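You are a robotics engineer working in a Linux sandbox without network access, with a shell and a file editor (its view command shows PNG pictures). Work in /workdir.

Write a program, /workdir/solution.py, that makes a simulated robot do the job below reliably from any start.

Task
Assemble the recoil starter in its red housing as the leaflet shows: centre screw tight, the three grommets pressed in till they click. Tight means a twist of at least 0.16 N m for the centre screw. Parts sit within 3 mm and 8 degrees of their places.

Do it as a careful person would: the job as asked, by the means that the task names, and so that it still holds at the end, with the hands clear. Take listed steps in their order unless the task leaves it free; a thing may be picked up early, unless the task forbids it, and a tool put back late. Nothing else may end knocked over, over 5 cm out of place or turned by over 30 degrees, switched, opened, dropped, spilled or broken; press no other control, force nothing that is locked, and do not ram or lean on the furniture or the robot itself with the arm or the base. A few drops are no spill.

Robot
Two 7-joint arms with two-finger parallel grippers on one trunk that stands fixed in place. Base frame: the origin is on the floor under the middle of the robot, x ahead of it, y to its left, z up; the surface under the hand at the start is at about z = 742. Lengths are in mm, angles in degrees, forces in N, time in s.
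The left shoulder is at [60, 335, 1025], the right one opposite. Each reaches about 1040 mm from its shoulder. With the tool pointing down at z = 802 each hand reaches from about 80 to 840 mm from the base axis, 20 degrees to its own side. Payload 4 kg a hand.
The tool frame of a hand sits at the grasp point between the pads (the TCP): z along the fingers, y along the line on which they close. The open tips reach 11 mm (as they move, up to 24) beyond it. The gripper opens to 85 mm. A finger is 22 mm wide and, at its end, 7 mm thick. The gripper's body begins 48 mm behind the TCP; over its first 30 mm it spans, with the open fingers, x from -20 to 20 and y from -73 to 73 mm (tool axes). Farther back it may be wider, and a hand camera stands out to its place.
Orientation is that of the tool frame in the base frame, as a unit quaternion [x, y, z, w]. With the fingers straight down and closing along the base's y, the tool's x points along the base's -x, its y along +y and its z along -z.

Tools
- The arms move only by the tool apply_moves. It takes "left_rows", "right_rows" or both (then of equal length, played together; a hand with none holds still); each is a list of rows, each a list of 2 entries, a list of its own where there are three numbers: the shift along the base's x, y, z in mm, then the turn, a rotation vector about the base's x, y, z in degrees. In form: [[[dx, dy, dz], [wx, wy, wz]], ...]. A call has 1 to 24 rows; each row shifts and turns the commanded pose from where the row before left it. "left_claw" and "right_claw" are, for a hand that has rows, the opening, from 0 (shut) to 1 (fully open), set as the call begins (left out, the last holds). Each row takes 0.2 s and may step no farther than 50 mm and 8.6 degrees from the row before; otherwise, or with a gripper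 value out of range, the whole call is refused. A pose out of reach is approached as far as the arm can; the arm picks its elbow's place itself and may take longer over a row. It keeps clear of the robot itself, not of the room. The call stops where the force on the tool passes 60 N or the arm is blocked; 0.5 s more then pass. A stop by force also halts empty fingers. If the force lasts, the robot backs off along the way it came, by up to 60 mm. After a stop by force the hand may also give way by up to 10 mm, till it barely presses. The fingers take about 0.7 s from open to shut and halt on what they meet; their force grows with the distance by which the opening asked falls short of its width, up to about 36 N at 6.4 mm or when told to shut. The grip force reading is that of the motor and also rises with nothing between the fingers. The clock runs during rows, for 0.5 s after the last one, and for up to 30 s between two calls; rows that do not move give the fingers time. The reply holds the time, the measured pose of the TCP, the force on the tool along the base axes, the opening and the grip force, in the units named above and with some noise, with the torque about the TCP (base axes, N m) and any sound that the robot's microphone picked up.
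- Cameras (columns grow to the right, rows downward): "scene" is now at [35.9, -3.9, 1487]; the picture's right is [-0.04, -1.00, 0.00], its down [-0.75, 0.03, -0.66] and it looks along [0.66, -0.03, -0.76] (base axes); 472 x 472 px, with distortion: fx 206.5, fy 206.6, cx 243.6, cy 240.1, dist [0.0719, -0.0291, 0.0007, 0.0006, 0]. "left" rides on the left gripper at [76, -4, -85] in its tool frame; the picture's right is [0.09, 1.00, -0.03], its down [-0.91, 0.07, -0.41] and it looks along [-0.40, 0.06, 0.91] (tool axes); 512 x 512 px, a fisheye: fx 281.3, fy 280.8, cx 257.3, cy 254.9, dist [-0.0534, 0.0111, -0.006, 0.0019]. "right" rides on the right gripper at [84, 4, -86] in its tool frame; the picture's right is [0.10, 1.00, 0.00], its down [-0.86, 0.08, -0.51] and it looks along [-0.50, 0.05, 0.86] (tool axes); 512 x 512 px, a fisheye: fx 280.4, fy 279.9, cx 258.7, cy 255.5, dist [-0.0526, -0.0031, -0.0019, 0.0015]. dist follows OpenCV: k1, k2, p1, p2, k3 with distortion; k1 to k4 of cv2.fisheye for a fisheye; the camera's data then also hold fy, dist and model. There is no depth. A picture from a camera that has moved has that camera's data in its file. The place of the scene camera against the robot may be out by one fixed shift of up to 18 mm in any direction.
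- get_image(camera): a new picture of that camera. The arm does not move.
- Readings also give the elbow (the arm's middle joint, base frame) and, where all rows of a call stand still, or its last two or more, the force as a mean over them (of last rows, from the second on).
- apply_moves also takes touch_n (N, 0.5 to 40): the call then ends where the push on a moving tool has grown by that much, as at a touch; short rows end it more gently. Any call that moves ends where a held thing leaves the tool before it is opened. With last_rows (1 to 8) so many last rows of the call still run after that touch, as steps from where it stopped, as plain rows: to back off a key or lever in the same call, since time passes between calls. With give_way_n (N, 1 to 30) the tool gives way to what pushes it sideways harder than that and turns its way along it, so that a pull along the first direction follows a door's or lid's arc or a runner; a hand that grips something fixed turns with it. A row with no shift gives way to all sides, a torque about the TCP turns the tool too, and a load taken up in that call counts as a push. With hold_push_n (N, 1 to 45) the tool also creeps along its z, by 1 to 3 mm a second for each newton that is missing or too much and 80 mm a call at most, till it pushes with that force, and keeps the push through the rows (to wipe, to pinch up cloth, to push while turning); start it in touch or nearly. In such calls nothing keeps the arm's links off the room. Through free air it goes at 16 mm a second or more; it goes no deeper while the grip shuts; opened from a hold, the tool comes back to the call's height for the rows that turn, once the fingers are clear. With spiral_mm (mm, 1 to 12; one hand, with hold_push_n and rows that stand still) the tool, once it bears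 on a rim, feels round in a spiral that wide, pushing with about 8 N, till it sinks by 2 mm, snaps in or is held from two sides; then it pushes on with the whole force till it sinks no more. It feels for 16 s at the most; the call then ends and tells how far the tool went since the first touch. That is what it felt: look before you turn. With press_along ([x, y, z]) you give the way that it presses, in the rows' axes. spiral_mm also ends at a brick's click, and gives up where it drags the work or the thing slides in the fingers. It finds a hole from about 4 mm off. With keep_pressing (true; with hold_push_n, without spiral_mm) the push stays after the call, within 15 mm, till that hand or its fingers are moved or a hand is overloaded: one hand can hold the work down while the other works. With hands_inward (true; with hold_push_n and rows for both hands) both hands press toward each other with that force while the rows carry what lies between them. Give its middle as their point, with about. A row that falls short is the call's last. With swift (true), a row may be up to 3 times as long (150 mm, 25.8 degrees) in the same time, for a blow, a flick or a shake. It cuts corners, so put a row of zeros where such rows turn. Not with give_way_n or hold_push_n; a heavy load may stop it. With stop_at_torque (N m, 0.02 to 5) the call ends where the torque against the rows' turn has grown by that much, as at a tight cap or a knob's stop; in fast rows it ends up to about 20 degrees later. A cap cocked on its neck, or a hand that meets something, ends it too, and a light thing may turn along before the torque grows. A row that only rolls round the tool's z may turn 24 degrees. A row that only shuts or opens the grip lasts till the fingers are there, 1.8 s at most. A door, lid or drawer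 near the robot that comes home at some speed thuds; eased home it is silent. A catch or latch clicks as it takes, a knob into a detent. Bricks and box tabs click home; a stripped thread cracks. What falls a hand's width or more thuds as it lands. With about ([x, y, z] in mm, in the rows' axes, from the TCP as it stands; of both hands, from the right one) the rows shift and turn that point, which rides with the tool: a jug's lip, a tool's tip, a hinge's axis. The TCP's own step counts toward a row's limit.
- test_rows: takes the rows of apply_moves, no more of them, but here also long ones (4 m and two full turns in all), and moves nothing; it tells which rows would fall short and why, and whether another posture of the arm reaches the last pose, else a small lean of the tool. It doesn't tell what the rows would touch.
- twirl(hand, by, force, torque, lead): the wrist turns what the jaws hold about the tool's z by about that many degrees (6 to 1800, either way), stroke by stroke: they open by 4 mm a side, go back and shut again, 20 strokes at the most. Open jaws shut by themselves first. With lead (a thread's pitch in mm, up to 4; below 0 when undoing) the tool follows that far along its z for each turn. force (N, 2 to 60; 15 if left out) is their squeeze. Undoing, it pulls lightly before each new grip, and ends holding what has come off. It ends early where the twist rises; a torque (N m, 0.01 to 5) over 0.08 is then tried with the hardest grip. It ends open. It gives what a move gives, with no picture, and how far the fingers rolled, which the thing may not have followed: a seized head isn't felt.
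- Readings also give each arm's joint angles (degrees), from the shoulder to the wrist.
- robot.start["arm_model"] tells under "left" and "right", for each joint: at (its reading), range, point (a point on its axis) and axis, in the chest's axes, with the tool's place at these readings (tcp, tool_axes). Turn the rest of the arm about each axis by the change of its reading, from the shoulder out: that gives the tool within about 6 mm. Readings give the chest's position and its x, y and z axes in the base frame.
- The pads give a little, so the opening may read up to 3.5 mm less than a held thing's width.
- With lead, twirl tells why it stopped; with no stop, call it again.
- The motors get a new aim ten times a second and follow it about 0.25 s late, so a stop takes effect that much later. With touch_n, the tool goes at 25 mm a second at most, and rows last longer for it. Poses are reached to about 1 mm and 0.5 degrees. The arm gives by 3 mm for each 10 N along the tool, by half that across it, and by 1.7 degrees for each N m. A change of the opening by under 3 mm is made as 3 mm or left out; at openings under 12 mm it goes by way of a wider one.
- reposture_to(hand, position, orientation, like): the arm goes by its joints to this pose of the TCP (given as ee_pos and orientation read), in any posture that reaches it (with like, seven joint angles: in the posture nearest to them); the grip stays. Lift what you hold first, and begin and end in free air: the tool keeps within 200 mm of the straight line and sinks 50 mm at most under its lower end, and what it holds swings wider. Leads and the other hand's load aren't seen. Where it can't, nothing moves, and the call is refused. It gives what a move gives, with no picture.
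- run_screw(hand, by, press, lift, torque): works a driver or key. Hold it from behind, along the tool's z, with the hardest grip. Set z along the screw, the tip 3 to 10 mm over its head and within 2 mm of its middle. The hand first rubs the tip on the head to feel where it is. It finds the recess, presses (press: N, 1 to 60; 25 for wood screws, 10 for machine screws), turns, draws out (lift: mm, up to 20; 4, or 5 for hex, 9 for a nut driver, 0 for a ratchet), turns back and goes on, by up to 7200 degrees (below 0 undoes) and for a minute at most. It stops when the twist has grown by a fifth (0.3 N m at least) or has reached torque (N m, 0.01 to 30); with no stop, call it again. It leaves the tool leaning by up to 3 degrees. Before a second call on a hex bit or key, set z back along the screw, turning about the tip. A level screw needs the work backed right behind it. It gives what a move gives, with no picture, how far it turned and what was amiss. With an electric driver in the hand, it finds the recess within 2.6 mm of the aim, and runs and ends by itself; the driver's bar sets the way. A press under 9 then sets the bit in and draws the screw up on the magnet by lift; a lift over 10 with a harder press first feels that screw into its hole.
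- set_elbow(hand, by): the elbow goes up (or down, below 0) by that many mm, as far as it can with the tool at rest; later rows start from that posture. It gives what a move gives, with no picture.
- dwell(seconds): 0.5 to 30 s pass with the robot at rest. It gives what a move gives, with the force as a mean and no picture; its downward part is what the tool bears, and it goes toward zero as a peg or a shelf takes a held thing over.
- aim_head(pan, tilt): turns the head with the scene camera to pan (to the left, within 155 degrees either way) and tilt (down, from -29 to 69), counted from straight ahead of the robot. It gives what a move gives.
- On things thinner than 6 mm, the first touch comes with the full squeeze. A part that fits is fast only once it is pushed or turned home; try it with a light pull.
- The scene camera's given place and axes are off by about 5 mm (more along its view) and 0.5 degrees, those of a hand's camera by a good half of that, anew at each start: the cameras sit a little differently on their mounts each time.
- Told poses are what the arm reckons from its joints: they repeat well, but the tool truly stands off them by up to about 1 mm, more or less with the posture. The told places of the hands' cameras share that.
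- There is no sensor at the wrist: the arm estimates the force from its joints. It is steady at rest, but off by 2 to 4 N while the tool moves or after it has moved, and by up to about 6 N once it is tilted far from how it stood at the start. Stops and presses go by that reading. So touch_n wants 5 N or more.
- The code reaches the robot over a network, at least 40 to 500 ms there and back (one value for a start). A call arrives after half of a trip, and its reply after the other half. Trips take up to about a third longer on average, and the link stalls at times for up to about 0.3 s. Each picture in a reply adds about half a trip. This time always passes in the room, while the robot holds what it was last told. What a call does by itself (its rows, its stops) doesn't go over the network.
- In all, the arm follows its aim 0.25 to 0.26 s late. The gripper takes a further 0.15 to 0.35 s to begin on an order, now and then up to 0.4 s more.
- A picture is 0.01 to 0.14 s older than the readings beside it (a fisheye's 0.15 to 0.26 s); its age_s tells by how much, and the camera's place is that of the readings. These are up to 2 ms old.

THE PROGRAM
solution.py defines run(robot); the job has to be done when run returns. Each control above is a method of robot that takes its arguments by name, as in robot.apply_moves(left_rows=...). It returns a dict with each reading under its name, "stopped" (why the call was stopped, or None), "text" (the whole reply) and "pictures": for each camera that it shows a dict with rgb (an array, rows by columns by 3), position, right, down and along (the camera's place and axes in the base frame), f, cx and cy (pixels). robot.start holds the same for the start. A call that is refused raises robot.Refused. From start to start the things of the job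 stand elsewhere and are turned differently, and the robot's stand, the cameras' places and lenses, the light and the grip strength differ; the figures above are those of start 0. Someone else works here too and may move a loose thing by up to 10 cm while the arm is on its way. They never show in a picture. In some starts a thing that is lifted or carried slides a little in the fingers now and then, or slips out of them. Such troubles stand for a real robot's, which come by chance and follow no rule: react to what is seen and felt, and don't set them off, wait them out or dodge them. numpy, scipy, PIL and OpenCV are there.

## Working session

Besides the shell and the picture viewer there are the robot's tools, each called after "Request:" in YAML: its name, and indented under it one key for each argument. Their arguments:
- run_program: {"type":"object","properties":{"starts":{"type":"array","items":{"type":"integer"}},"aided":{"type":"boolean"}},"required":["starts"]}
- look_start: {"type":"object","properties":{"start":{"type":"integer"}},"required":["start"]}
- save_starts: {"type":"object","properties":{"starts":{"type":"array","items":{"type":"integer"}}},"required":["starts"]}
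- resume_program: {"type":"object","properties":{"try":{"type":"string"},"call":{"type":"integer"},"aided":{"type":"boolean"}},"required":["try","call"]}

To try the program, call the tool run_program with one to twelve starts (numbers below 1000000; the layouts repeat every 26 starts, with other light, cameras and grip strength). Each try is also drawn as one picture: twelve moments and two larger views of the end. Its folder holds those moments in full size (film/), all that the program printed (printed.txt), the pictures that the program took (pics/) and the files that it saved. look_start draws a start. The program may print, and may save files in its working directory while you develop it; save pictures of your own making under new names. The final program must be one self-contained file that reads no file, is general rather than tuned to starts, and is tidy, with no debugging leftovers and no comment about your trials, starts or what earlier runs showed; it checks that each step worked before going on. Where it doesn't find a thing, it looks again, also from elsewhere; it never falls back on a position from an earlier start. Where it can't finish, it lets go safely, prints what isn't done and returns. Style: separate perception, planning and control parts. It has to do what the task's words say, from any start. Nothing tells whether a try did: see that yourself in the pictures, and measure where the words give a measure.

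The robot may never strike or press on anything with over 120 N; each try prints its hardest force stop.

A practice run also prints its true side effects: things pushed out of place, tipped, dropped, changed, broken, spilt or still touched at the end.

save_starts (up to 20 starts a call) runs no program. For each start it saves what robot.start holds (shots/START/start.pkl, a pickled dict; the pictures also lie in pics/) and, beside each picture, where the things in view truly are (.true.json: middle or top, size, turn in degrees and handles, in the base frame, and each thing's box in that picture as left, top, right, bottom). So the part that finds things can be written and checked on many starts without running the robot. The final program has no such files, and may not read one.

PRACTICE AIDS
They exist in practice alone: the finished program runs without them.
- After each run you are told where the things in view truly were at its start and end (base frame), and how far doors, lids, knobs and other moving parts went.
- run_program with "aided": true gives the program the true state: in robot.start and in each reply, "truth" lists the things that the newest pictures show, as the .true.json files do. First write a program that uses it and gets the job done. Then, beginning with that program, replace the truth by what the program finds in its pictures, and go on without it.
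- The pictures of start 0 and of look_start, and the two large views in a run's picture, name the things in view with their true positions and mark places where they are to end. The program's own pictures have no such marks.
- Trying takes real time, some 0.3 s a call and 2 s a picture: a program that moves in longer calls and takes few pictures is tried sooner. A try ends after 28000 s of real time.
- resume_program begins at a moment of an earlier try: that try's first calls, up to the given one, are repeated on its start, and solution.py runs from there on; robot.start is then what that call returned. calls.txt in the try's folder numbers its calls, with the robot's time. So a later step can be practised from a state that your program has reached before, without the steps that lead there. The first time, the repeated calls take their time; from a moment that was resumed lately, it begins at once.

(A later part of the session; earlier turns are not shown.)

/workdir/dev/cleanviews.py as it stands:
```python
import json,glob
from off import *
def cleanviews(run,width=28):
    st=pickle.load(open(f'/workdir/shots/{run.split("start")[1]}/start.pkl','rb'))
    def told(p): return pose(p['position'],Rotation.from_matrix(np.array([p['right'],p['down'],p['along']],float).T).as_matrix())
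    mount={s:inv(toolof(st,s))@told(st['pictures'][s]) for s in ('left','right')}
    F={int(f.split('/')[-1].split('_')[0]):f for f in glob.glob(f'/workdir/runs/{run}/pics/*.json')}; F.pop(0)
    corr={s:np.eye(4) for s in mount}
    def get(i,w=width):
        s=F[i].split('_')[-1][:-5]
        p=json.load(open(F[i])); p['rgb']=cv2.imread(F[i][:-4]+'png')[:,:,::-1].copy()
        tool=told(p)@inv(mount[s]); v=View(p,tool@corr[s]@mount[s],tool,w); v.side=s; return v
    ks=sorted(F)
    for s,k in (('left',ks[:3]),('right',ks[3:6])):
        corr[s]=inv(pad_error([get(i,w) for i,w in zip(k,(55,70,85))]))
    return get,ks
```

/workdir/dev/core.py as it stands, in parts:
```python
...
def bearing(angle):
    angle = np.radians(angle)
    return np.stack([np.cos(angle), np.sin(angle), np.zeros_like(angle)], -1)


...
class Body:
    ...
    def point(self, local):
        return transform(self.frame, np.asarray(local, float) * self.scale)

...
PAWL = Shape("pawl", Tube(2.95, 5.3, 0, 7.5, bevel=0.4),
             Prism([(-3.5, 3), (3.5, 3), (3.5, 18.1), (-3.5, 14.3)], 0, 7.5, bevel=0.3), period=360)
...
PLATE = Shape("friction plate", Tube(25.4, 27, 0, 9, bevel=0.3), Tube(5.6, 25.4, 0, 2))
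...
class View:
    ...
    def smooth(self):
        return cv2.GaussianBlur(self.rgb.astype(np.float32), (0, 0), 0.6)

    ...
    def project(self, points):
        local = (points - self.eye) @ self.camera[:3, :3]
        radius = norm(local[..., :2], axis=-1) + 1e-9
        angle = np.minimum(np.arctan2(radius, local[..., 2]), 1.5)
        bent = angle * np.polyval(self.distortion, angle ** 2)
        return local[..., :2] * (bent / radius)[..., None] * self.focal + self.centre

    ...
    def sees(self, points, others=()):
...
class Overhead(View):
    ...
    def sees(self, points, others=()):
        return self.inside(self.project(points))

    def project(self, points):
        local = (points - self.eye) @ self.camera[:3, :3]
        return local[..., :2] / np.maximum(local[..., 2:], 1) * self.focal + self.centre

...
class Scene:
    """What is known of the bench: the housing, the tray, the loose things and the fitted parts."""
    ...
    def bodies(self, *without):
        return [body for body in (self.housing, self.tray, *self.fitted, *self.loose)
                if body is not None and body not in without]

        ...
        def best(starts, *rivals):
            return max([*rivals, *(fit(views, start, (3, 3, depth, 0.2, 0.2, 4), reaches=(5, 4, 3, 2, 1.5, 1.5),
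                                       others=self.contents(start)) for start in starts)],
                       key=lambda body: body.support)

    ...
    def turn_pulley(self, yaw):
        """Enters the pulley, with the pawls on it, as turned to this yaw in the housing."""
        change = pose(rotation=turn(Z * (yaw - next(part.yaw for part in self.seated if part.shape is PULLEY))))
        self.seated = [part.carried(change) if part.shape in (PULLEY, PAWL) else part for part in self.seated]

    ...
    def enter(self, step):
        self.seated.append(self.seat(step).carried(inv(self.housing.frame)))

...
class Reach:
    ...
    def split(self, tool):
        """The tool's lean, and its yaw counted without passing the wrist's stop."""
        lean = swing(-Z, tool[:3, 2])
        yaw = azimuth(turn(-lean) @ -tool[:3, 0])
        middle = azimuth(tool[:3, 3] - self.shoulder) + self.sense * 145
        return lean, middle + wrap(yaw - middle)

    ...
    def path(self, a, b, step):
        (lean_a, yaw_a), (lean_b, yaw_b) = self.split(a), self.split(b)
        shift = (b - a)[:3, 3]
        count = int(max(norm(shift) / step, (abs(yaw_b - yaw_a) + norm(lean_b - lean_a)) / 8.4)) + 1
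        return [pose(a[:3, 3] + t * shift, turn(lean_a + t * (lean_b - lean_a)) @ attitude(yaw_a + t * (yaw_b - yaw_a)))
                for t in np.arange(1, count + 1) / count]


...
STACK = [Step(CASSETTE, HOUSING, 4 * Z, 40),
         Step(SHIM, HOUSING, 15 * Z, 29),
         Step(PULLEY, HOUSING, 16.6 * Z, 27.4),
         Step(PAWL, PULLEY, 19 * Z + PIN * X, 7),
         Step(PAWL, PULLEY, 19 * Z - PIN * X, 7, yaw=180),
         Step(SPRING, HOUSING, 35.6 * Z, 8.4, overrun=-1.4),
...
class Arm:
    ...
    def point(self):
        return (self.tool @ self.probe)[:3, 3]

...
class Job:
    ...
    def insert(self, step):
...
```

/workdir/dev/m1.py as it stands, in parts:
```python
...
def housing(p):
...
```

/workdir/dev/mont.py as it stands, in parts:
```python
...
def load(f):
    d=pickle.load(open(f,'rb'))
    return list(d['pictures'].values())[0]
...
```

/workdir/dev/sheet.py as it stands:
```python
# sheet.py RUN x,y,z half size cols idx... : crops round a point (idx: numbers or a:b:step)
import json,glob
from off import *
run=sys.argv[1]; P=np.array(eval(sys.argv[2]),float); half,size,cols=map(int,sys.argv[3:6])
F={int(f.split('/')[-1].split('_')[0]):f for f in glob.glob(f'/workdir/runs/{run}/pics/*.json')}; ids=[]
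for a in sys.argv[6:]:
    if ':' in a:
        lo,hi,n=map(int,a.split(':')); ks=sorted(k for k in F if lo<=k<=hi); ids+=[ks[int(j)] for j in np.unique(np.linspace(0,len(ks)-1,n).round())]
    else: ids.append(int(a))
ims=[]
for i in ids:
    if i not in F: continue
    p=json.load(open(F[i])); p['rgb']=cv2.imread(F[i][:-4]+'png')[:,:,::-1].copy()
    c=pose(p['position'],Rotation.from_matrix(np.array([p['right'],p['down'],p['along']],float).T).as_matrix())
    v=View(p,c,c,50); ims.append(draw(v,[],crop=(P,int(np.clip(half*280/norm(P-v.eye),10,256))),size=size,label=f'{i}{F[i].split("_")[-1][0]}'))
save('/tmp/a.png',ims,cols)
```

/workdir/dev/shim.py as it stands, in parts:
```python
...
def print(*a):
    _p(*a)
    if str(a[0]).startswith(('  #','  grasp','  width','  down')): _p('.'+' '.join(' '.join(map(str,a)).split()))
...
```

View /tmp/a.png

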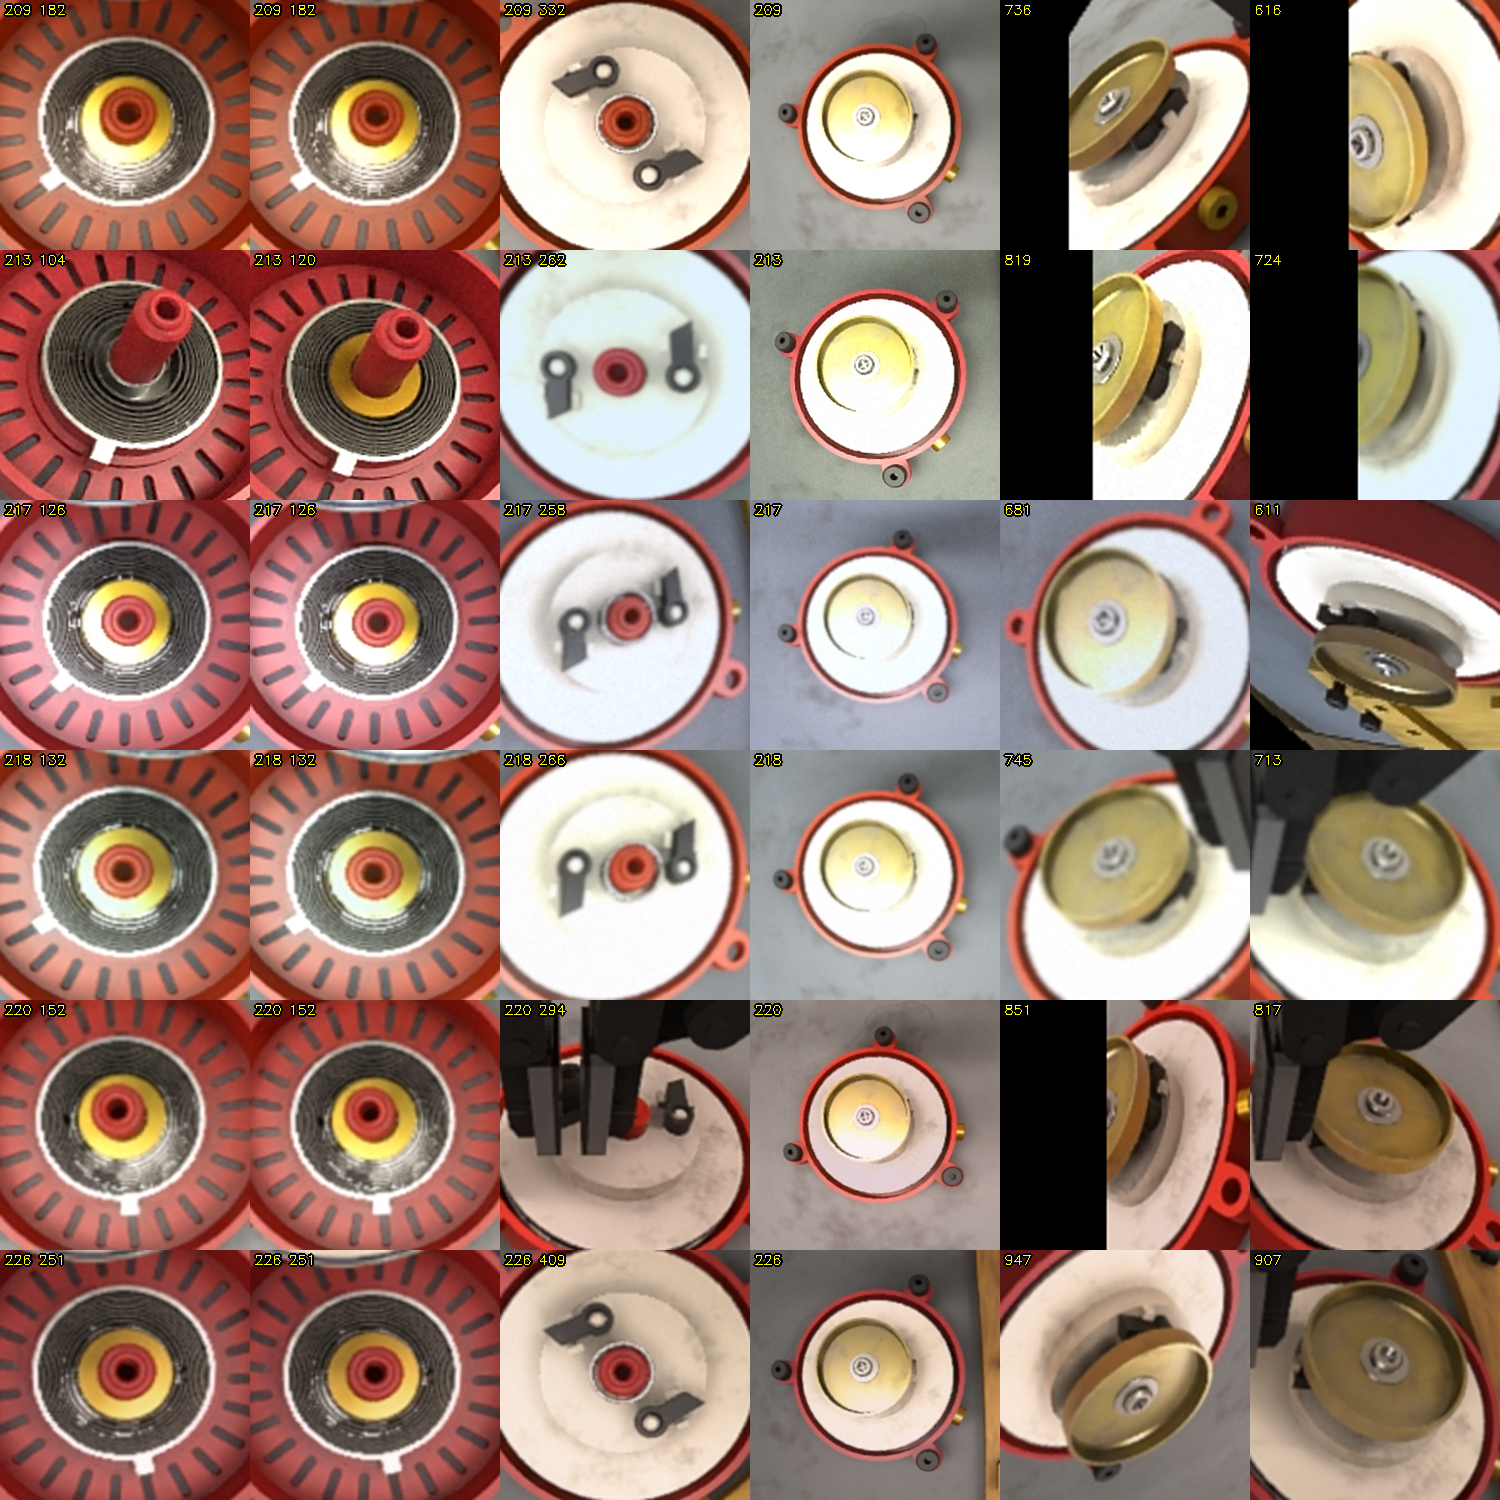

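```bash
cd /workdir && ./py dev/sheet.py 060_start213 574,73,780 45 190 8 262:385:24 && cp /tmp/a.png /tmp/s1.png && ./py dev/sheet.py 060_start220 529,-6,774 45 190 8 294:385:16 && cp /tmp/a.png /tmp/s2.png && ls runs/060_start213/pics | grep png | tr '\n' ' ' | sed 's/.png//g; s/_left/l/g; s/_right/r/g' | cut -c 480- ; ./py dev/sheet.py 060_start213 577,84,780 45 190 8 610:700:16 && python -c "
import cv2,numpy as np
cv2.imwrite('/tmp/a.png',np.vstack([cv2.imread(f'/tmp/{n}.png') for n in ('s1','a','s2')]))"
```

```text
 514r 529r 545r 563r 578r 589r 591r 593r 595r 597r 599r 605r 615r 617r 619r 621r 623r 625r 632r 642r 645r 650l 652l 654l 656l 658l 669l 674l 676l 687l 689l 691l 693l 695l 697l 699l 701l 710l 712l 714l 716l 718l 720l 722l 724l 738l 749l 751l 753l 756r 758r 766r 770r 772r 786r 788r 790r 792r 817r 819r 829r 833r 835r 844r 846r 849l 851l 877r 879r 885r 889r 891r 901r 903r 905r 907r 
```

View /tmp/a.png

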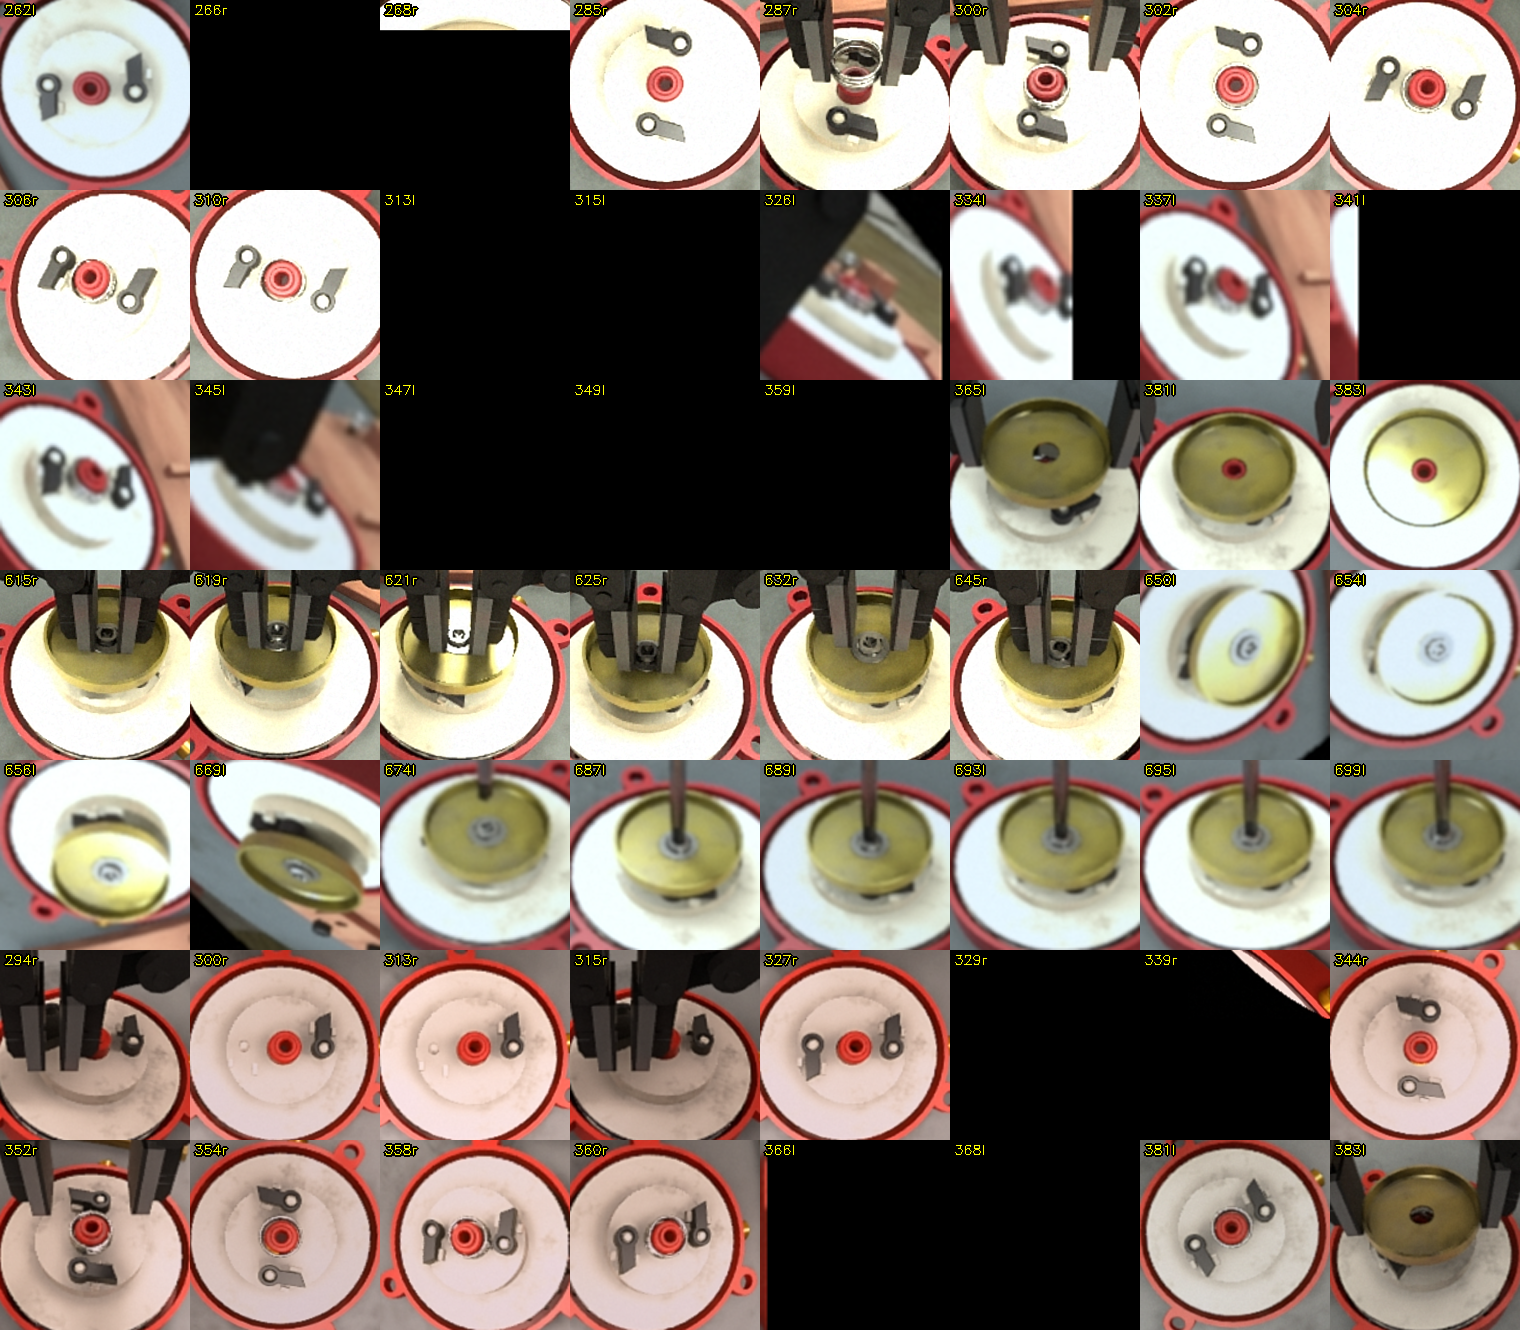

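Request:
run_program:
  starts: [210,212,223,225,228,229]

```text
start 210: the program ran to its end; ended at 1973 s after 1009 calls; force stops 0; side effects: none; picture: runs/062_start210/film.png
truly, at the start (base frame, mm): red starter housing middle [578.0, -19.0, 760.0], turned -71.0 degrees; spring cassette middle [466.0, 165.0, 743.0], turned -63.0 degrees; starter shim middle [598.0, -140.0, 756.0], turned -94.0 degrees; white rope pulley middle [645.0, 183.0, 750.0], turned -89.0 degrees; black pawl middle [663.0, -120.0, 751.0], turned 7.0 degrees; black pawl middle [634.0, -118.0, 751.0], turned -4.0 degrees; friction spring middle [578.0, -185.0, 751.0], turned -103.0 degrees; gold friction plate middle [474.0, 255.0, 742.0], turned -79.0 degrees; centre screw middle [640.0, -213.0, 755.0], turned -77.0 degrees; rubber grommet middle [526.0, -118.0, 756.0], turned -94.0 degrees; rubber grommet middle [503.0, -138.0, 755.0], turned -100.0 degrees; rubber grommet middle [494.0, -198.0, 755.0], turned -76.0 degrees; orange ring nut middle [531.0, -347.0, 748.0], turned -38.0 degrees; new filter middle [607.0, 427.0, 764.0], turned -48.0 degrees; red neck ring middle [568.0, -478.0, 741.0]; iron impeller middle [478.0, -498.0, 750.0], turned -72.0 degrees
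truly, at the end (base frame, mm): red starter housing middle [582.0, 10.0, 760.0], turned -88.0 degrees; white rope pulley middle [575.0, 9.0, 766.0], turned -110.0 degrees; black pawl middle [574.0, -10.0, 776.0], turned -106.0 degrees; gold friction plate middle [575.0, 10.0, 785.0], turned 8.0 degrees; centre screw middle [575.0, 9.0, 778.0], turned 149.0 degrees; rubber grommet middle [547.0, -44.0, 765.0], turned -91.0 degrees; rubber grommet middle [543.0, 60.0, 765.0], turned -98.0 degrees; rubber grommet middle [635.0, 12.0, 765.0], turned -82.0 degrees; orange ring nut middle [531.0, -347.0, 748.0], turned -38.0 degrees; iron impeller middle [478.0, -498.0, 750.0], turned -72.0 degrees; new filter middle [607.0, 427.0, 764.0], turned -48.0 degrees; red neck ring middle [568.0, -478.0, 741.0]; grey hose tail middle [678.0, -474.0, 759.0], turned -140.0 degrees; cream diffuser middle [512.0, -646.0, 762.0], turned -137.0 degrees; scrap tray middle [733.0, 446.0, 753.0], turned -81.0 degrees; blue pump casing middle [655.0, -626.0, 770.0], turned -99.0 degrees
Trying to fit the friction spring: the friction spring slipped out of the fingers.
Trying to tighten the screw: the screwdriver slipped out of the fingers.
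Trying to tighten the screw: the screwdriver slipped out of the fingers.
The starter is assembled.

start 212: the program ran to its end; ended at 1325 s after 732 calls; force stops 0; side effects: none; picture: runs/062_start212/film.png
truly, at the start (base frame, mm): red starter housing middle [586.0, 28.0, 766.0], turned -100.0 degrees; spring cassette middle [462.0, 313.0, 748.0], turned -28.0 degrees; starter shim middle [617.0, -71.0, 762.0], turned -92.0 degrees; white rope pulley middle [653.0, 227.0, 756.0], turned -86.0 degrees; black pawl middle [641.0, -104.0, 757.0], turned -17.0 degrees; black pawl middle [677.0, -105.0, 757.0], turned 18.0 degrees; friction spring middle [607.0, -133.0, 757.0], turned -59.0 degrees; gold friction plate middle [499.0, 168.0, 747.0], turned -81.0 degrees; centre screw middle [701.0, -125.0, 765.0], turned -78.0 degrees; rubber grommet middle [513.0, -62.0, 761.0], turned -97.0 degrees; rubber grommet middle [519.0, -106.0, 761.0], turned -103.0 degrees; rubber grommet middle [529.0, -165.0, 762.0], turned -77.0 degrees; orange ring nut middle [567.0, -335.0, 753.0], turned -49.0 degrees; cross screwdriver middle [746.0, 125.0, 758.0], turned -101.0 degrees; red neck ring middle [637.0, -446.0, 745.0]; iron impeller middle [522.0, -483.0, 755.0], turned -89.0 degrees
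truly, at the end (base frame, mm): red starter housing middle [590.0, 26.0, 766.0], turned -109.0 degrees; white rope pulley middle [583.0, 28.0, 773.0], turned -108.0 degrees; black pawl middle [582.0, 7.0, 783.0], turned -107.0 degrees; gold friction plate middle [582.0, 29.0, 792.0], turned -60.0 degrees; centre screw middle [583.0, 29.0, 785.0], turned 127.0 degrees; rubber grommet middle [643.0, 8.0, 771.0], turned -109.0 degrees; rubber grommet middle [570.0, 91.0, 771.0], turned -103.0 degrees; rubber grommet middle [535.0, -13.0, 771.0], turned 64.0 degrees; orange ring nut middle [567.0, -335.0, 753.0], turned -49.0 degrees; iron impeller middle [522.0, -483.0, 755.0], turned -89.0 degrees; new filter middle [512.0, 580.0, 770.0], turned -69.0 degrees; red neck ring middle [637.0, -446.0, 745.0]; cream diffuser middle [513.0, -628.0, 768.0], turned -64.0 degrees; scrap tray middle [695.0, 460.0, 757.0], turned -89.0 degrees; blue pump casing middle [698.0, -543.0, 776.0], turned -105.0 degrees; grey hose tail middle [765.0, -379.0, 765.0], turned -90.0 degrees
The starter is assembled.

start 223: the program ran to its end; ended at 1513 s after 782 calls; force stops 0; side effects: none; picture: runs/062_start223/film.png
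truly, at the start (base frame, mm): red starter housing middle [613.0, 74.0, 765.0], turned -93.0 degrees; spring cassette middle [458.0, 114.0, 748.0], turned -58.0 degrees; starter shim middle [606.0, -93.0, 758.0], turned -80.0 degrees; white rope pulley middle [617.0, 203.0, 755.0], turned -97.0 degrees; black pawl middle [677.0, -77.0, 756.0], turned 19.0 degrees; black pawl middle [653.0, -96.0, 756.0], turned -11.0 degrees; friction spring middle [592.0, -144.0, 756.0], turned -83.0 degrees; gold friction plate middle [468.0, 302.0, 747.0], turned -95.0 degrees; centre screw middle [685.0, -117.0, 760.0], turned -102.0 degrees; rubber grommet middle [549.0, -60.0, 760.0], turned -81.0 degrees; rubber grommet middle [536.0, -113.0, 761.0], turned -87.0 degrees; rubber grommet middle [517.0, -157.0, 760.0], turned -80.0 degrees; scrap tray middle [628.0, 439.0, 758.0], turned -54.0 degrees; new filter middle [460.0, 501.0, 767.0], turned -58.0 degrees; orange ring nut middle [526.0, -340.0, 753.0], turned -82.0 degrees; cross screwdriver middle [724.0, 72.0, 757.0], turned -91.0 degrees
truly, at the end (base frame, mm): red starter housing middle [614.0, 83.0, 765.0], turned -100.0 degrees; white rope pulley middle [607.0, 84.0, 771.0], turned 98.0 degrees; black pawl middle [615.0, 66.0, 780.0], turned -85.0 degrees; gold friction plate middle [607.0, 84.0, 789.0], turned 166.0 degrees; centre screw middle [607.0, 84.0, 783.0], turned -1.0 degrees; rubber grommet middle [569.0, 38.0, 769.0], turned -108.0 degrees; rubber grommet middle [586.0, 140.0, 769.0], turned -97.0 degrees; rubber grommet middle [666.0, 74.0, 769.0], turned -158.0 degrees; new filter middle [460.0, 501.0, 767.0], turned -58.0 degrees; orange ring nut middle [526.0, -340.0, 753.0], turned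 -82.0 degrees; iron impeller middle [522.0, -482.0, 756.0], turned -98.0 degrees; scrap tray middle [628.0, 439.0, 758.0], turned -54.0 degrees; cream diffuser middle [509.0, -598.0, 768.0], turned -126.0 degrees; red neck ring middle [634.0, -456.0, 745.0]; grey hose tail middle [676.0, -398.0, 765.0], turned -75.0 degrees; blue pump casing middle [708.0, -561.0, 777.0], turned -101.0 degrees
Trying to fit the spring cassette: the fingers missed the spring cassette.
The starter is assembled.

start 225: the program ran to its end; ended at 1415 s after 768 calls; force stops 0; side effects: none; picture: runs/062_start225/film.png
truly, at the start (base frame, mm): red starter housing middle [586.0, 34.0, 763.0], turned -96.0 degrees; spring cassette middle [515.0, 221.0, 746.0], turned -79.0 degrees; starter shim middle [580.0, -79.0, 755.0], turned -85.0 degrees; white rope pulley middle [623.0, 258.0, 753.0], turned -72.0 degrees; black pawl middle [643.0, -49.0, 754.0], turned 2.0 degrees; black pawl middle [619.0, -67.0, 754.0], turned 8.0 degrees; friction spring middle [617.0, -111.0, 754.0], turned -77.0 degrees; gold friction plate middle [516.0, 315.0, 745.0], turned -54.0 degrees; centre screw middle [659.0, -143.0, 758.0], turned -104.0 degrees; rubber grommet middle [522.0, -57.0, 759.0], turned -89.0 degrees; rubber grommet middle [498.0, -97.0, 758.0], turned -102.0 degrees; rubber grommet middle [511.0, -142.0, 759.0], turned -80.0 degrees; orange ring nut middle [581.0, -344.0, 751.0], turned -132.0 degrees; red neck ring middle [665.0, -378.0, 744.0]; grey hose tail middle [736.0, -388.0, 762.0], turned -44.0 degrees; iron impeller middle [477.0, -465.0, 753.0], turned -97.0 degrees
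truly, at the end (base frame, mm): red starter housing middle [601.0, 41.0, 763.0], turned -104.0 degrees; white rope pulley middle [595.0, 42.0, 769.0], turned -100.0 degrees; black pawl middle [597.0, 23.0, 778.0], turned -100.0 degrees; gold friction plate middle [594.0, 42.0, 787.0], turned -128.0 degrees; centre screw middle [594.0, 42.0, 780.0], turned -49.0 degrees; rubber grommet middle [554.0, 0.0, 767.0], turned -61.0 degrees; rubber grommet middle [651.0, 29.0, 767.0], turned -115.0 degrees; rubber grommet middle [578.0, 99.0, 767.0], turned -141.0 degrees; iron impeller middle [477.0, -465.0, 753.0], turned -97.0 degrees; new filter middle [504.0, 519.0, 766.0], turned -132.0 degrees; orange ring nut middle [581.0, -344.0, 751.0], turned -132.0 degrees; cream diffuser middle [553.0, -601.0, 765.0], turned -103.0 degrees; red neck ring middle [665.0, -378.0, 744.0]; blue pump casing middle [673.0, -542.0, 774.0], turned -89.0 degrees; grey hose tail middle [736.0, -388.0, 762.0], turned -44.0 degrees; scrap tray middle [709.0, 510.0, 755.0], turned -104.0 degrees
Trying to fit the pawl: the fingers missed the pawl.
The starter is assembled.

start 228: the program ran to its end; ended at 1670 s after 801 calls; force stops 0; side effects: none; picture: runs/062_start228/film.png
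truly, at the start (base frame, mm): red starter housing middle [535.0, 76.0, 756.0], turned -96.0 degrees; spring cassette middle [437.0, 168.0, 739.0], turned -31.0 degrees; starter shim middle [580.0, -33.0, 748.0], turned -90.0 degrees; white rope pulley middle [580.0, 209.0, 746.0], turned -76.0 degrees; black pawl middle [557.0, -94.0, 747.0], turned -13.0 degrees; black pawl middle [674.0, -42.0, 747.0], turned 8.0 degrees; friction spring middle [646.0, -103.0, 747.0], turned -90.0 degrees; gold friction plate middle [570.0, 361.0, 738.0], turned -56.0 degrees; centre screw middle [686.0, -77.0, 751.0], turned -86.0 degrees; rubber grommet middle [507.0, -30.0, 751.0], turned -93.0 degrees; rubber grommet middle [509.0, -74.0, 751.0], turned -68.0 degrees; rubber grommet middle [530.0, -116.0, 752.0], turned -85.0 degrees; orange ring nut middle [551.0, -299.0, 744.0], turned -48.0 degrees; scrap tray middle [630.0, 471.0, 748.0], turned -45.0 degrees; new filter middle [460.0, 500.0, 760.0], turned -122.0 degrees; cross screwdriver middle [717.0, 156.0, 748.0], turned -93.0 degrees
truly, at the end (base frame, mm): red starter housing middle [534.0, 69.0, 756.0], turned -111.0 degrees; white rope pulley middle [527.0, 72.0, 762.0], turned -111.0 degrees; black pawl middle [526.0, 53.0, 771.0], turned -109.0 degrees; gold friction plate middle [527.0, 72.0, 780.0], turned -149.0 degrees; centre screw middle [527.0, 72.0, 774.0], turned 30.0 degrees; rubber grommet middle [583.0, 50.0, 760.0], turned -75.0 degrees; rubber grommet middle [481.0, 35.0, 760.0], turned -70.0 degrees; rubber grommet middle [519.0, 131.0, 760.0], turned -45.0 degrees; new filter middle [460.0, 500.0, 760.0], turned -122.0 degrees; orange ring nut middle [551.0, -299.0, 744.0], turned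 -48.0 degrees; cream diffuser middle [501.0, -538.0, 758.0], turned -64.0 degrees; iron impeller middle [599.0, -456.0, 746.0], turned -54.0 degrees; scrap tray middle [630.0, 471.0, 748.0], turned -45.0 degrees; red neck ring middle [646.0, -378.0, 736.0]; blue pump casing middle [709.0, -507.0, 767.0], turned -86.0 degrees; grey hose tail middle [761.0, -386.0, 755.0], turned -32.0 degrees
Trying to fit the pawl: the pawl is no longer where it was.
Trying to fit the pawl: the pawl cannot be gripped as it lies.
Trying to fit the pawl: the fingers missed the pawl.
The starter is assembled.

start 229: the program ran to its end; ended at 1318 s after 738 calls; force stops 0; side effects: none; picture: runs/062_start229/film.png
truly, at the start (base frame, mm): red starter housing middle [586.0, 82.0, 752.0], turned -59.0 degrees; spring cassette middle [488.0, 231.0, 735.0], turned -49.0 degrees; starter shim middle [619.0, -28.0, 744.0], turned -88.0 degrees; white rope pulley middle [613.0, 293.0, 742.0], turned -83.0 degrees; black pawl middle [698.0, -23.0, 743.0], turned -3.0 degrees; black pawl middle [666.0, -22.0, 743.0], turned 19.0 degrees; friction spring middle [680.0, -74.0, 743.0], turned -73.0 degrees; gold friction plate middle [591.0, 402.0, 734.0], turned -87.0 degrees; centre screw middle [697.0, -103.0, 747.0], turned -68.0 degrees; rubber grommet middle [542.0, -18.0, 747.0], turned -80.0 degrees; rubber grommet middle [543.0, -51.0, 747.0], turned -103.0 degrees; rubber grommet middle [572.0, -103.0, 748.0], turned -84.0 degrees; orange ring nut middle [600.0, -279.0, 741.0], turned -35.0 degrees; cross screwdriver middle [757.0, 170.0, 745.0], turned -73.0 degrees; new filter middle [449.0, 573.0, 757.0], turned -35.0 degrees; scrap tray middle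 [667.0, 508.0, 744.0], turned -123.0 degrees
truly, at the end (base frame, mm): red starter housing middle [599.0, 104.0, 752.0], turned -73.0 degrees; white rope pulley middle [592.0, 101.0, 758.0], turned -69.0 degrees; black pawl middle [604.0, 86.0, 767.0], turned -66.0 degrees; gold friction plate middle [593.0, 101.0, 776.0], turned -171.0 degrees; centre screw middle [592.0, 101.0, 770.0], turned -163.0 degrees; rubber grommet middle [549.0, 141.0, 757.0], turned -62.0 degrees; rubber grommet middle [648.0, 119.0, 757.0], turned -85.0 degrees; rubber grommet middle [579.0, 44.0, 757.0], turned -86.0 degrees; new filter middle [449.0, 573.0, 757.0], turned -35.0 degrees; iron impeller middle [603.0, -429.0, 743.0], turned -74.0 degrees; orange ring nut middle [600.0, -279.0, 741.0], turned -35.0 degrees; cream diffuser middle [587.0, -575.0, 756.0], turned -113.0 degrees; red neck ring middle [690.0, -396.0, 733.0]; scrap tray middle [667.0, 508.0, 744.0], turned -123.0 degrees; grey hose tail middle [729.0, -314.0, 753.0], turned -105.0 degrees; blue pump casing middle [781.0, -459.0, 764.0], turned -87.0 degrees
The starter is assembled.
```

```bash
cd /workdir; for s in 223 210; do ls runs/062_start$s/pics | grep png | sort -n | tr '\n' ' ' | sed 's/.png//g; s/_left/l/g; s/_right/r/g' | cut -c 150-; echo; done; ./py dev/sheet.py 062_start223 606,78,778 62 150 10 150:810:60 && cp /tmp/a.png /tmp/s1.png; grep -n "^PULLEY" -A6 src/10_geometry.py; grep -n "^STACK" -B14 -A10 src/*.py | cut -d- -f3- | head -40; python - <<'EOF'
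import json
t=json.load(open('/workdir/shots/209/pics/000_left.true.json'))
t=t if isinstance(t,list) else t.get('things',t)
for x in t:
    if 'pulley' in json.dumps(x) or 'cassette' in json.dumps(x) or 'plate' in json.dumps(x): print(json.dumps(x)[:500])
EOF
ls pics | head -30
```

```text
 098r 107r 112r 114r 126r 128r 131l 133l 147l 151l 153l 166l 169l 173r 176r 184r 190r 192r 206r 208r 211r 213r 222r 226r 228r 243r 245r 248r 250r 258r 262r 265r 271r 273r 275r 277r 281l 283l 285l 287l 295l 300l 302l 311l 313l 317r 319r 330r 335r 337r 344r 346r 348r 364r 380r 396r 410r 426r 444r 458r 475r 491r 506r 516r 518r 520r 522r 524r 526r 532r 544r 546r 548r 550r 552r 554r 560r 568r 570r 572r 575r 579r 582r 584r 587l 589l 599l 604l 606l 621l 623l 625l 627l 629l 631l 633l 635l 637l 639l 641l 643l 653l 655l 657l 660r 662r 668r 672r 674r 683r 685r 688r 690r 713r 715r 725r 729r 731r 741r 743r 746l 748l 776r 778r 788r 792r 794r 805r 808r 810r 812r 

 118l 120l 136l 138l 143r 145r 156r 162r 165r 176r 178r 191r 193r 204r 206r 218r 220r 223r 226r 234r 239r 241r 258r 260r 262r 264r 274r 283r 285r 287r 290r 292r 294r 296r 298r 305r 309r 311r 326r 328r 340r 342r 345r 347r 349r 351r 354l 356l 365l 369l 371l 383l 386l 389r 391r 404r 408r 410r 418r 420r 422r 438r 455r 471r 485r 501r 516r 531r 546r 563r 571r 573r 575r 577r 579r 581r 587r 595r 597r 599r 602r 604r 606r 612r 620r 622r 625r 629r 631r 633r 637l 639l 647l 654l 656l 658l 660l 662l 664l 666l 675l 683l 685l 687l 689l 691l 699l 708l 710l 712l 714l 716l 718l 720l 730l 735l 738l 751l 753l 755l 757l 759l 761l 763l 765l 767l 769l 771l 773l 775l 777l 779l 783l 785l 798l 800l 802l 804l 806l 808l 810l 812l 814l 816l 818l 820l 822l 824l 826l 830l 832l 848l 851l 853l 855l 857l 859l 861l 863l 865l 867l 869l 871l 873l 875l 886l 888l 890l 893r 895r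 904r 908r 910r 921r 923r 926l 928l 955r 957r 965r 969r 971r 981r 983r 986l 988l 1015r 1017r 1025r 1029r 1031r 1046r 1048r 1050r 1052r 

305:PULLEY = Shape("rope pulley", Tube(8.4, 48, 0, 9.9), Tube(8.4, 28, 9.9, 19),
306-               *(solid for s in (1, -1) for solid in (
307-                   Tube(0, 2.45, 19, 26, at=(s * PIN, 0), bevel=1.0),
308-                   box((s * 12.7, s * 14.8), (s * 8, s * 14), (19, 23)),
309-                   box((s * 24.3, s * 26.4), (s * 6.5, s * 10.9), (19, 23)))), period=180)
310-PAWL = Shape("pawl", Tube(2.95, 5.3, 0, 7.5, bevel=0.4),
311-             Prism([(-3.5, 3), (3.5, 3), (3.5, 18.1), (-3.5, 14.3)], 0, 7.5, bevel=0.3), period=360)
    """A step of the leaflet: the part goes to a place on its base.

    It begins to engage lead mm above that place, and is lowered till it touches or is overrun mm below it.
    """
    shape: Shape
    base: Shape
    place: np.ndarray
    lead: float
    yaw: float = 0.0
    overrun: float = 1.5


# The screw is first stood in the post; it is home when the top of its flange is at this height.
FLANGE_HOME = 46.5
src/30_planning.py:549:STACK = [Step(CASSETTE, HOUSING, 4 * Z, 40),
         Step(SHIM, HOUSING, 15 * Z, 29),
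         Step(PULLEY, HOUSING, 16.6 * Z, 27.4),
         Step(PAWL, PULLEY, 19 * Z + PIN * X, 7),
         Step(PAWL, PULLEY, 19 * Z - PIN * X, 7, yaw=180),
         Step(SPRING, HOUSING, 35.6 * Z, 8.4, overrun=-1.4),
         Step(PLATE, HOUSING, 44 * Z, 2),
         Step(SCREW, HOUSING, 41.2 * Z, 4.8)]
MOUNTS = [Step(GROMMET, HOUSING, ear + 21.2 * Z, 6.8) for ear in EARS]


{"name": "spring cassette", "centre": [534.0, 364.0, 745.0], "size": [56.0, 62.0, 11.0], "yaw": -40.0, "tilt": 0, "foot_top_z": [739.0, 750.0], "box": [307, 187, 344, 223]}
{"name": "white rope pulley", "centre": [619.0, 250.0, 752.0], "size": [93.0, 93.0, 25.0], "yaw": -99.0, "tilt": 0, "foot_top_z": [739.0, 765.0], "box": [225, 225, 281, 278]}
{"name": "gold friction plate", "centre": [489.0, 194.0, 744.0], "size": [52.0, 52.0, 9.0], "yaw": -75.0, "tilt": 0, "foot_top_z": [739.0, 748.0], "box": [195, 157, 232, 194]}
a.png
all_scene.png
b.png
```

View /tmp/s1.png

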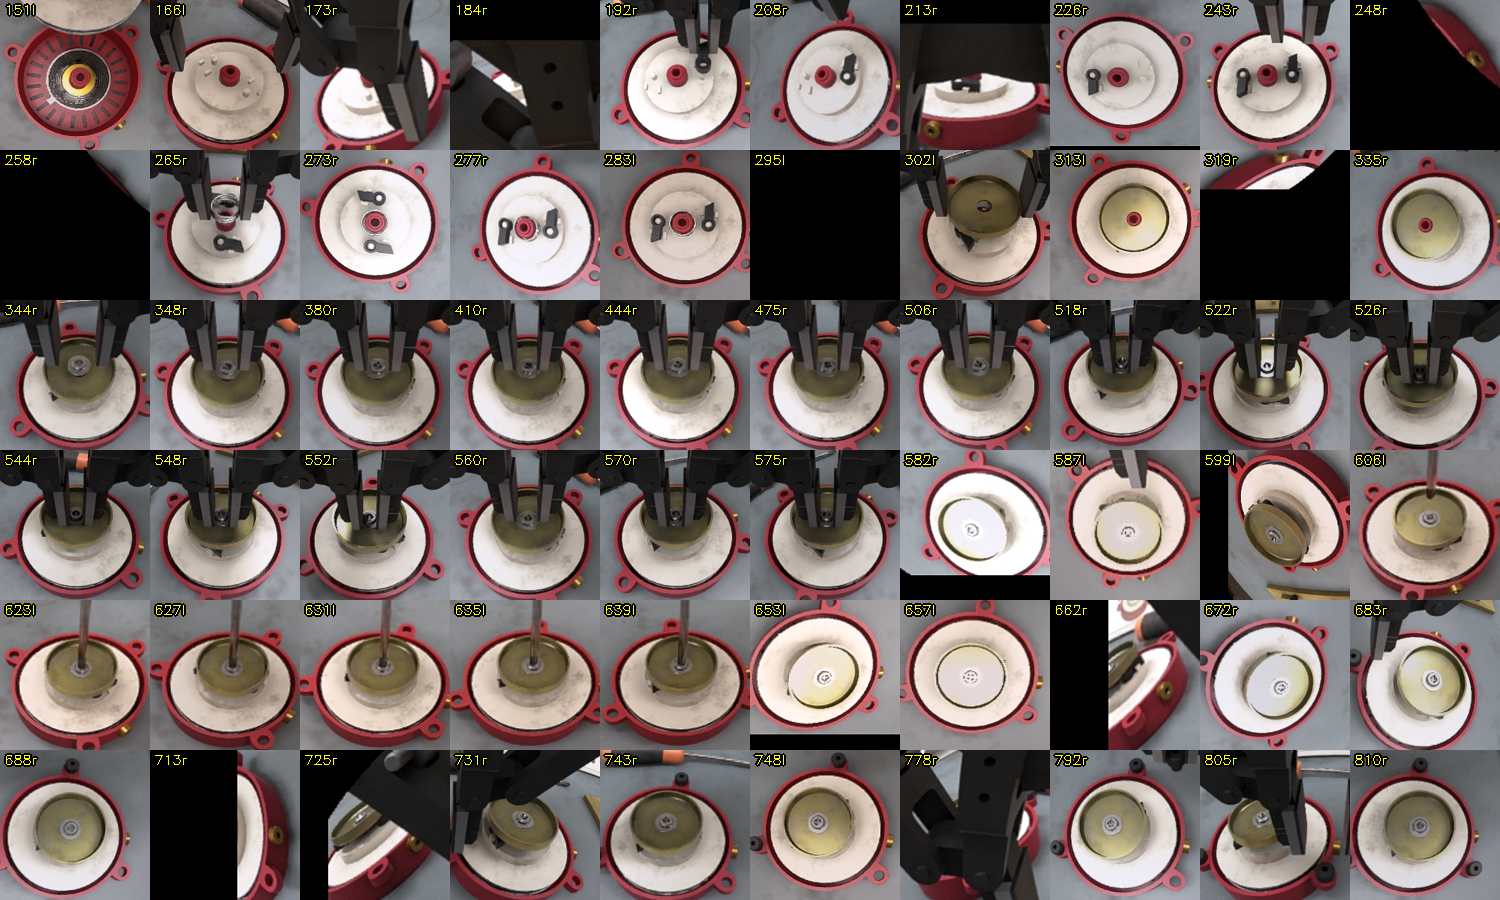

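Request:
save_starts:
  starts: [210,212,223,225,228,229]

```text
shots/210: start.pkl, pics/000_scene.true.json, pics/000_right.true.json, pics/000_left.true.json
shots/212: start.pkl, pics/000_scene.true.json, pics/000_right.true.json, pics/000_left.true.json
shots/223: start.pkl, pics/000_scene.true.json, pics/000_right.true.json, pics/000_left.true.json
shots/225: start.pkl, pics/000_scene.true.json, pics/000_right.true.json, pics/000_left.true.json
shots/228: start.pkl, pics/000_scene.true.json, pics/000_right.true.json, pics/000_left.true.json
shots/229: start.pkl, pics/000_scene.true.json, pics/000_right.true.json, pics/000_left.true.json
```

```bash
cd /workdir && cat > /tmp/r5.py <<'EOF'
import sys,io,contextlib; sys.path.insert(0,'/workdir/dev')
from cleanviews import *
def quiet(f,*a):
    with contextlib.redirect_stdout(io.StringIO()): return f(*a)
run=sys.argv[1]; get,ks=cleanviews(run); sc=Scene()
quiet(sc.find_housing,[get(i,w) for i,w in zip(ks[:6],(55,70,85)*2)])
for s in STACK[:6]: sc.enter(s)
plate=int(sys.argv[2]); out=[]
for i in map(int,sys.argv[3:]):
    if i>=plate and len(sc.seated)==6: sc.enter(STACK[6])
    v=get(i,22)
    if not quiet(sc.follow_housing,[v]) and not (quiet(sc.find_housing,[v]) and quiet(sc.follow_housing,[v])): out.append(f'{i}:lost'); continue
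    g=v.smooth.max(2); best=[]
    for a in range(-45,46,2):
        sc.turn_pulley(a); oth=[b for b in sc.bodies() if b.shape in (PLATE,)]
        P=np.vstack([p.cloud for p in sc.fitted if p.shape is PAWL]); P=P[v.sees(P,oth)]
        px=np.unique(v.project(P).round().astype(int),axis=0)
        ring=v.project(sc.housing.point(bearing(np.arange(0,360,10))*26+35*Z)).round().astype(int).clip(0,511)
        ref=np.median(g[ring[:,1],ring[:,0]])
        best.append(((0.7-g[px[:,1],px[:,0]]/ref).clip(-.25,.25).sum(),a))
    s,a=max(best); out.append(f'{i}: housing {sc.housing.yaw:.0f} pulley {a:+d} ({s:.0f})')
print(run,'\n'.join(out))
EOF
(./py /tmp/r5.py 062_start223 300 245 273 283 311 344 380 444 506 518 522 526 548 552 570 572 575 582 606 623 631 639 643 683 743 805 > /tmp/o1 2>&1 & ./py /tmp/r5.py 062_start210 380 285 342 351 383 418 438 501 563 573 577 597 602 622 625 629 631 656 710 738 751 765 779 798 826 848 871 921 981 1046 > /tmp/o2 2>&1; wait); paste /tmp/o1 /tmp/o2 | expand -t 50; python - <<'EOF'
import cv2,numpy as np,glob
fs=sorted(glob.glob('/workdir/runs/062_start223/pics/*.png'))
pick=[f for f in fs if f.split('/')[-1][:3] in ('604','631','635','639')]
cv2.imwrite('/tmp/a.png',np.hstack([cv2.imread(f)[::-1,::-1] for f in pick[:3]]))
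EOF
```

```text
062_start223 245: housing -93 pulley +1 (45)      062_start210 285: housing -71 pulley -1 (24)
273: housing -93 pulley +1 (36)                   342: housing -71 pulley +1 (26)
283: housing -93 pulley +1 (44)                   351: housing -71 pulley +3 (12)
311: housing -93 pulley -1 (-1)                   383: housing -71 pulley +7 (-1)
344: housing -93 pulley +3 (0)                    418: housing -71 pulley +5 (-2)
380: housing -93 pulley +9 (-1)                   438: housing -71 pulley -1 (1)
444: housing -94 pulley +9 (-0)                   501: housing -71 pulley -15 (-2)
506: housing -94 pulley +9 (-1)                   563: housing -72 pulley -17 (-2)
518: housing -94 pulley +3 (1)                    573: housing -72 pulley -17 (-3)
522: housing -94 pulley -5 (-2)                   577: housing -72 pulley -31 (-1)
526: housing -94 pulley -7 (-0)                   597: housing -71 pulley -23 (-4)
548: housing -94 pulley -3 (-1)                   602: housing -71 pulley +21 (-1)
552: housing -94 pulley +27 (-0)                  622: housing -79 pulley -13 (-2)
570: housing -95 pulley +3 (1)                    625: housing -64 pulley -13 (-1)
572: housing -100 pulley -3 (-1)                  629: housing -64 pulley +43 (1)
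575: housing -82 pulley -3 (-2)                   631: housing -64 pulley -19 (2)
582: housing -82 pulley +3 (2)                    656: housing -64 pulley +17 (-0)
606: housing -82 pulley +5 (1)                    710: housing -64 pulley +17 (-0)
623: housing -82 pulley +3 (-2)                   738: housing -64 pulley -21 (-1)
631: housing -82 pulley -5 (-0)                   751: housing -64 pulley +5 (-2)
639: housing -84 pulley +5 (1)                    765: housing -65 pulley -13 (-3)
643: housing -98 pulley +5 (1)                    779: housing -65 pulley -23 (-3)
683: housing -99 pulley +21 (-0)                  798: housing -65 pulley -17 (-2)
743: housing -100 pulley +19 (1)                  826: housing -65 pulley -23 (-4)
805: housing -99 pulley +13 (1)                   848: housing -66 pulley -21 (-2)
                                                  871: housing -72 pulley -41 (-4)
                                                  921: housing -87 pulley -41 (-0)
                                                  981: housing -88 pulley +19 (5)
                                                  1046: housing -88 pulley -43 (4)
```

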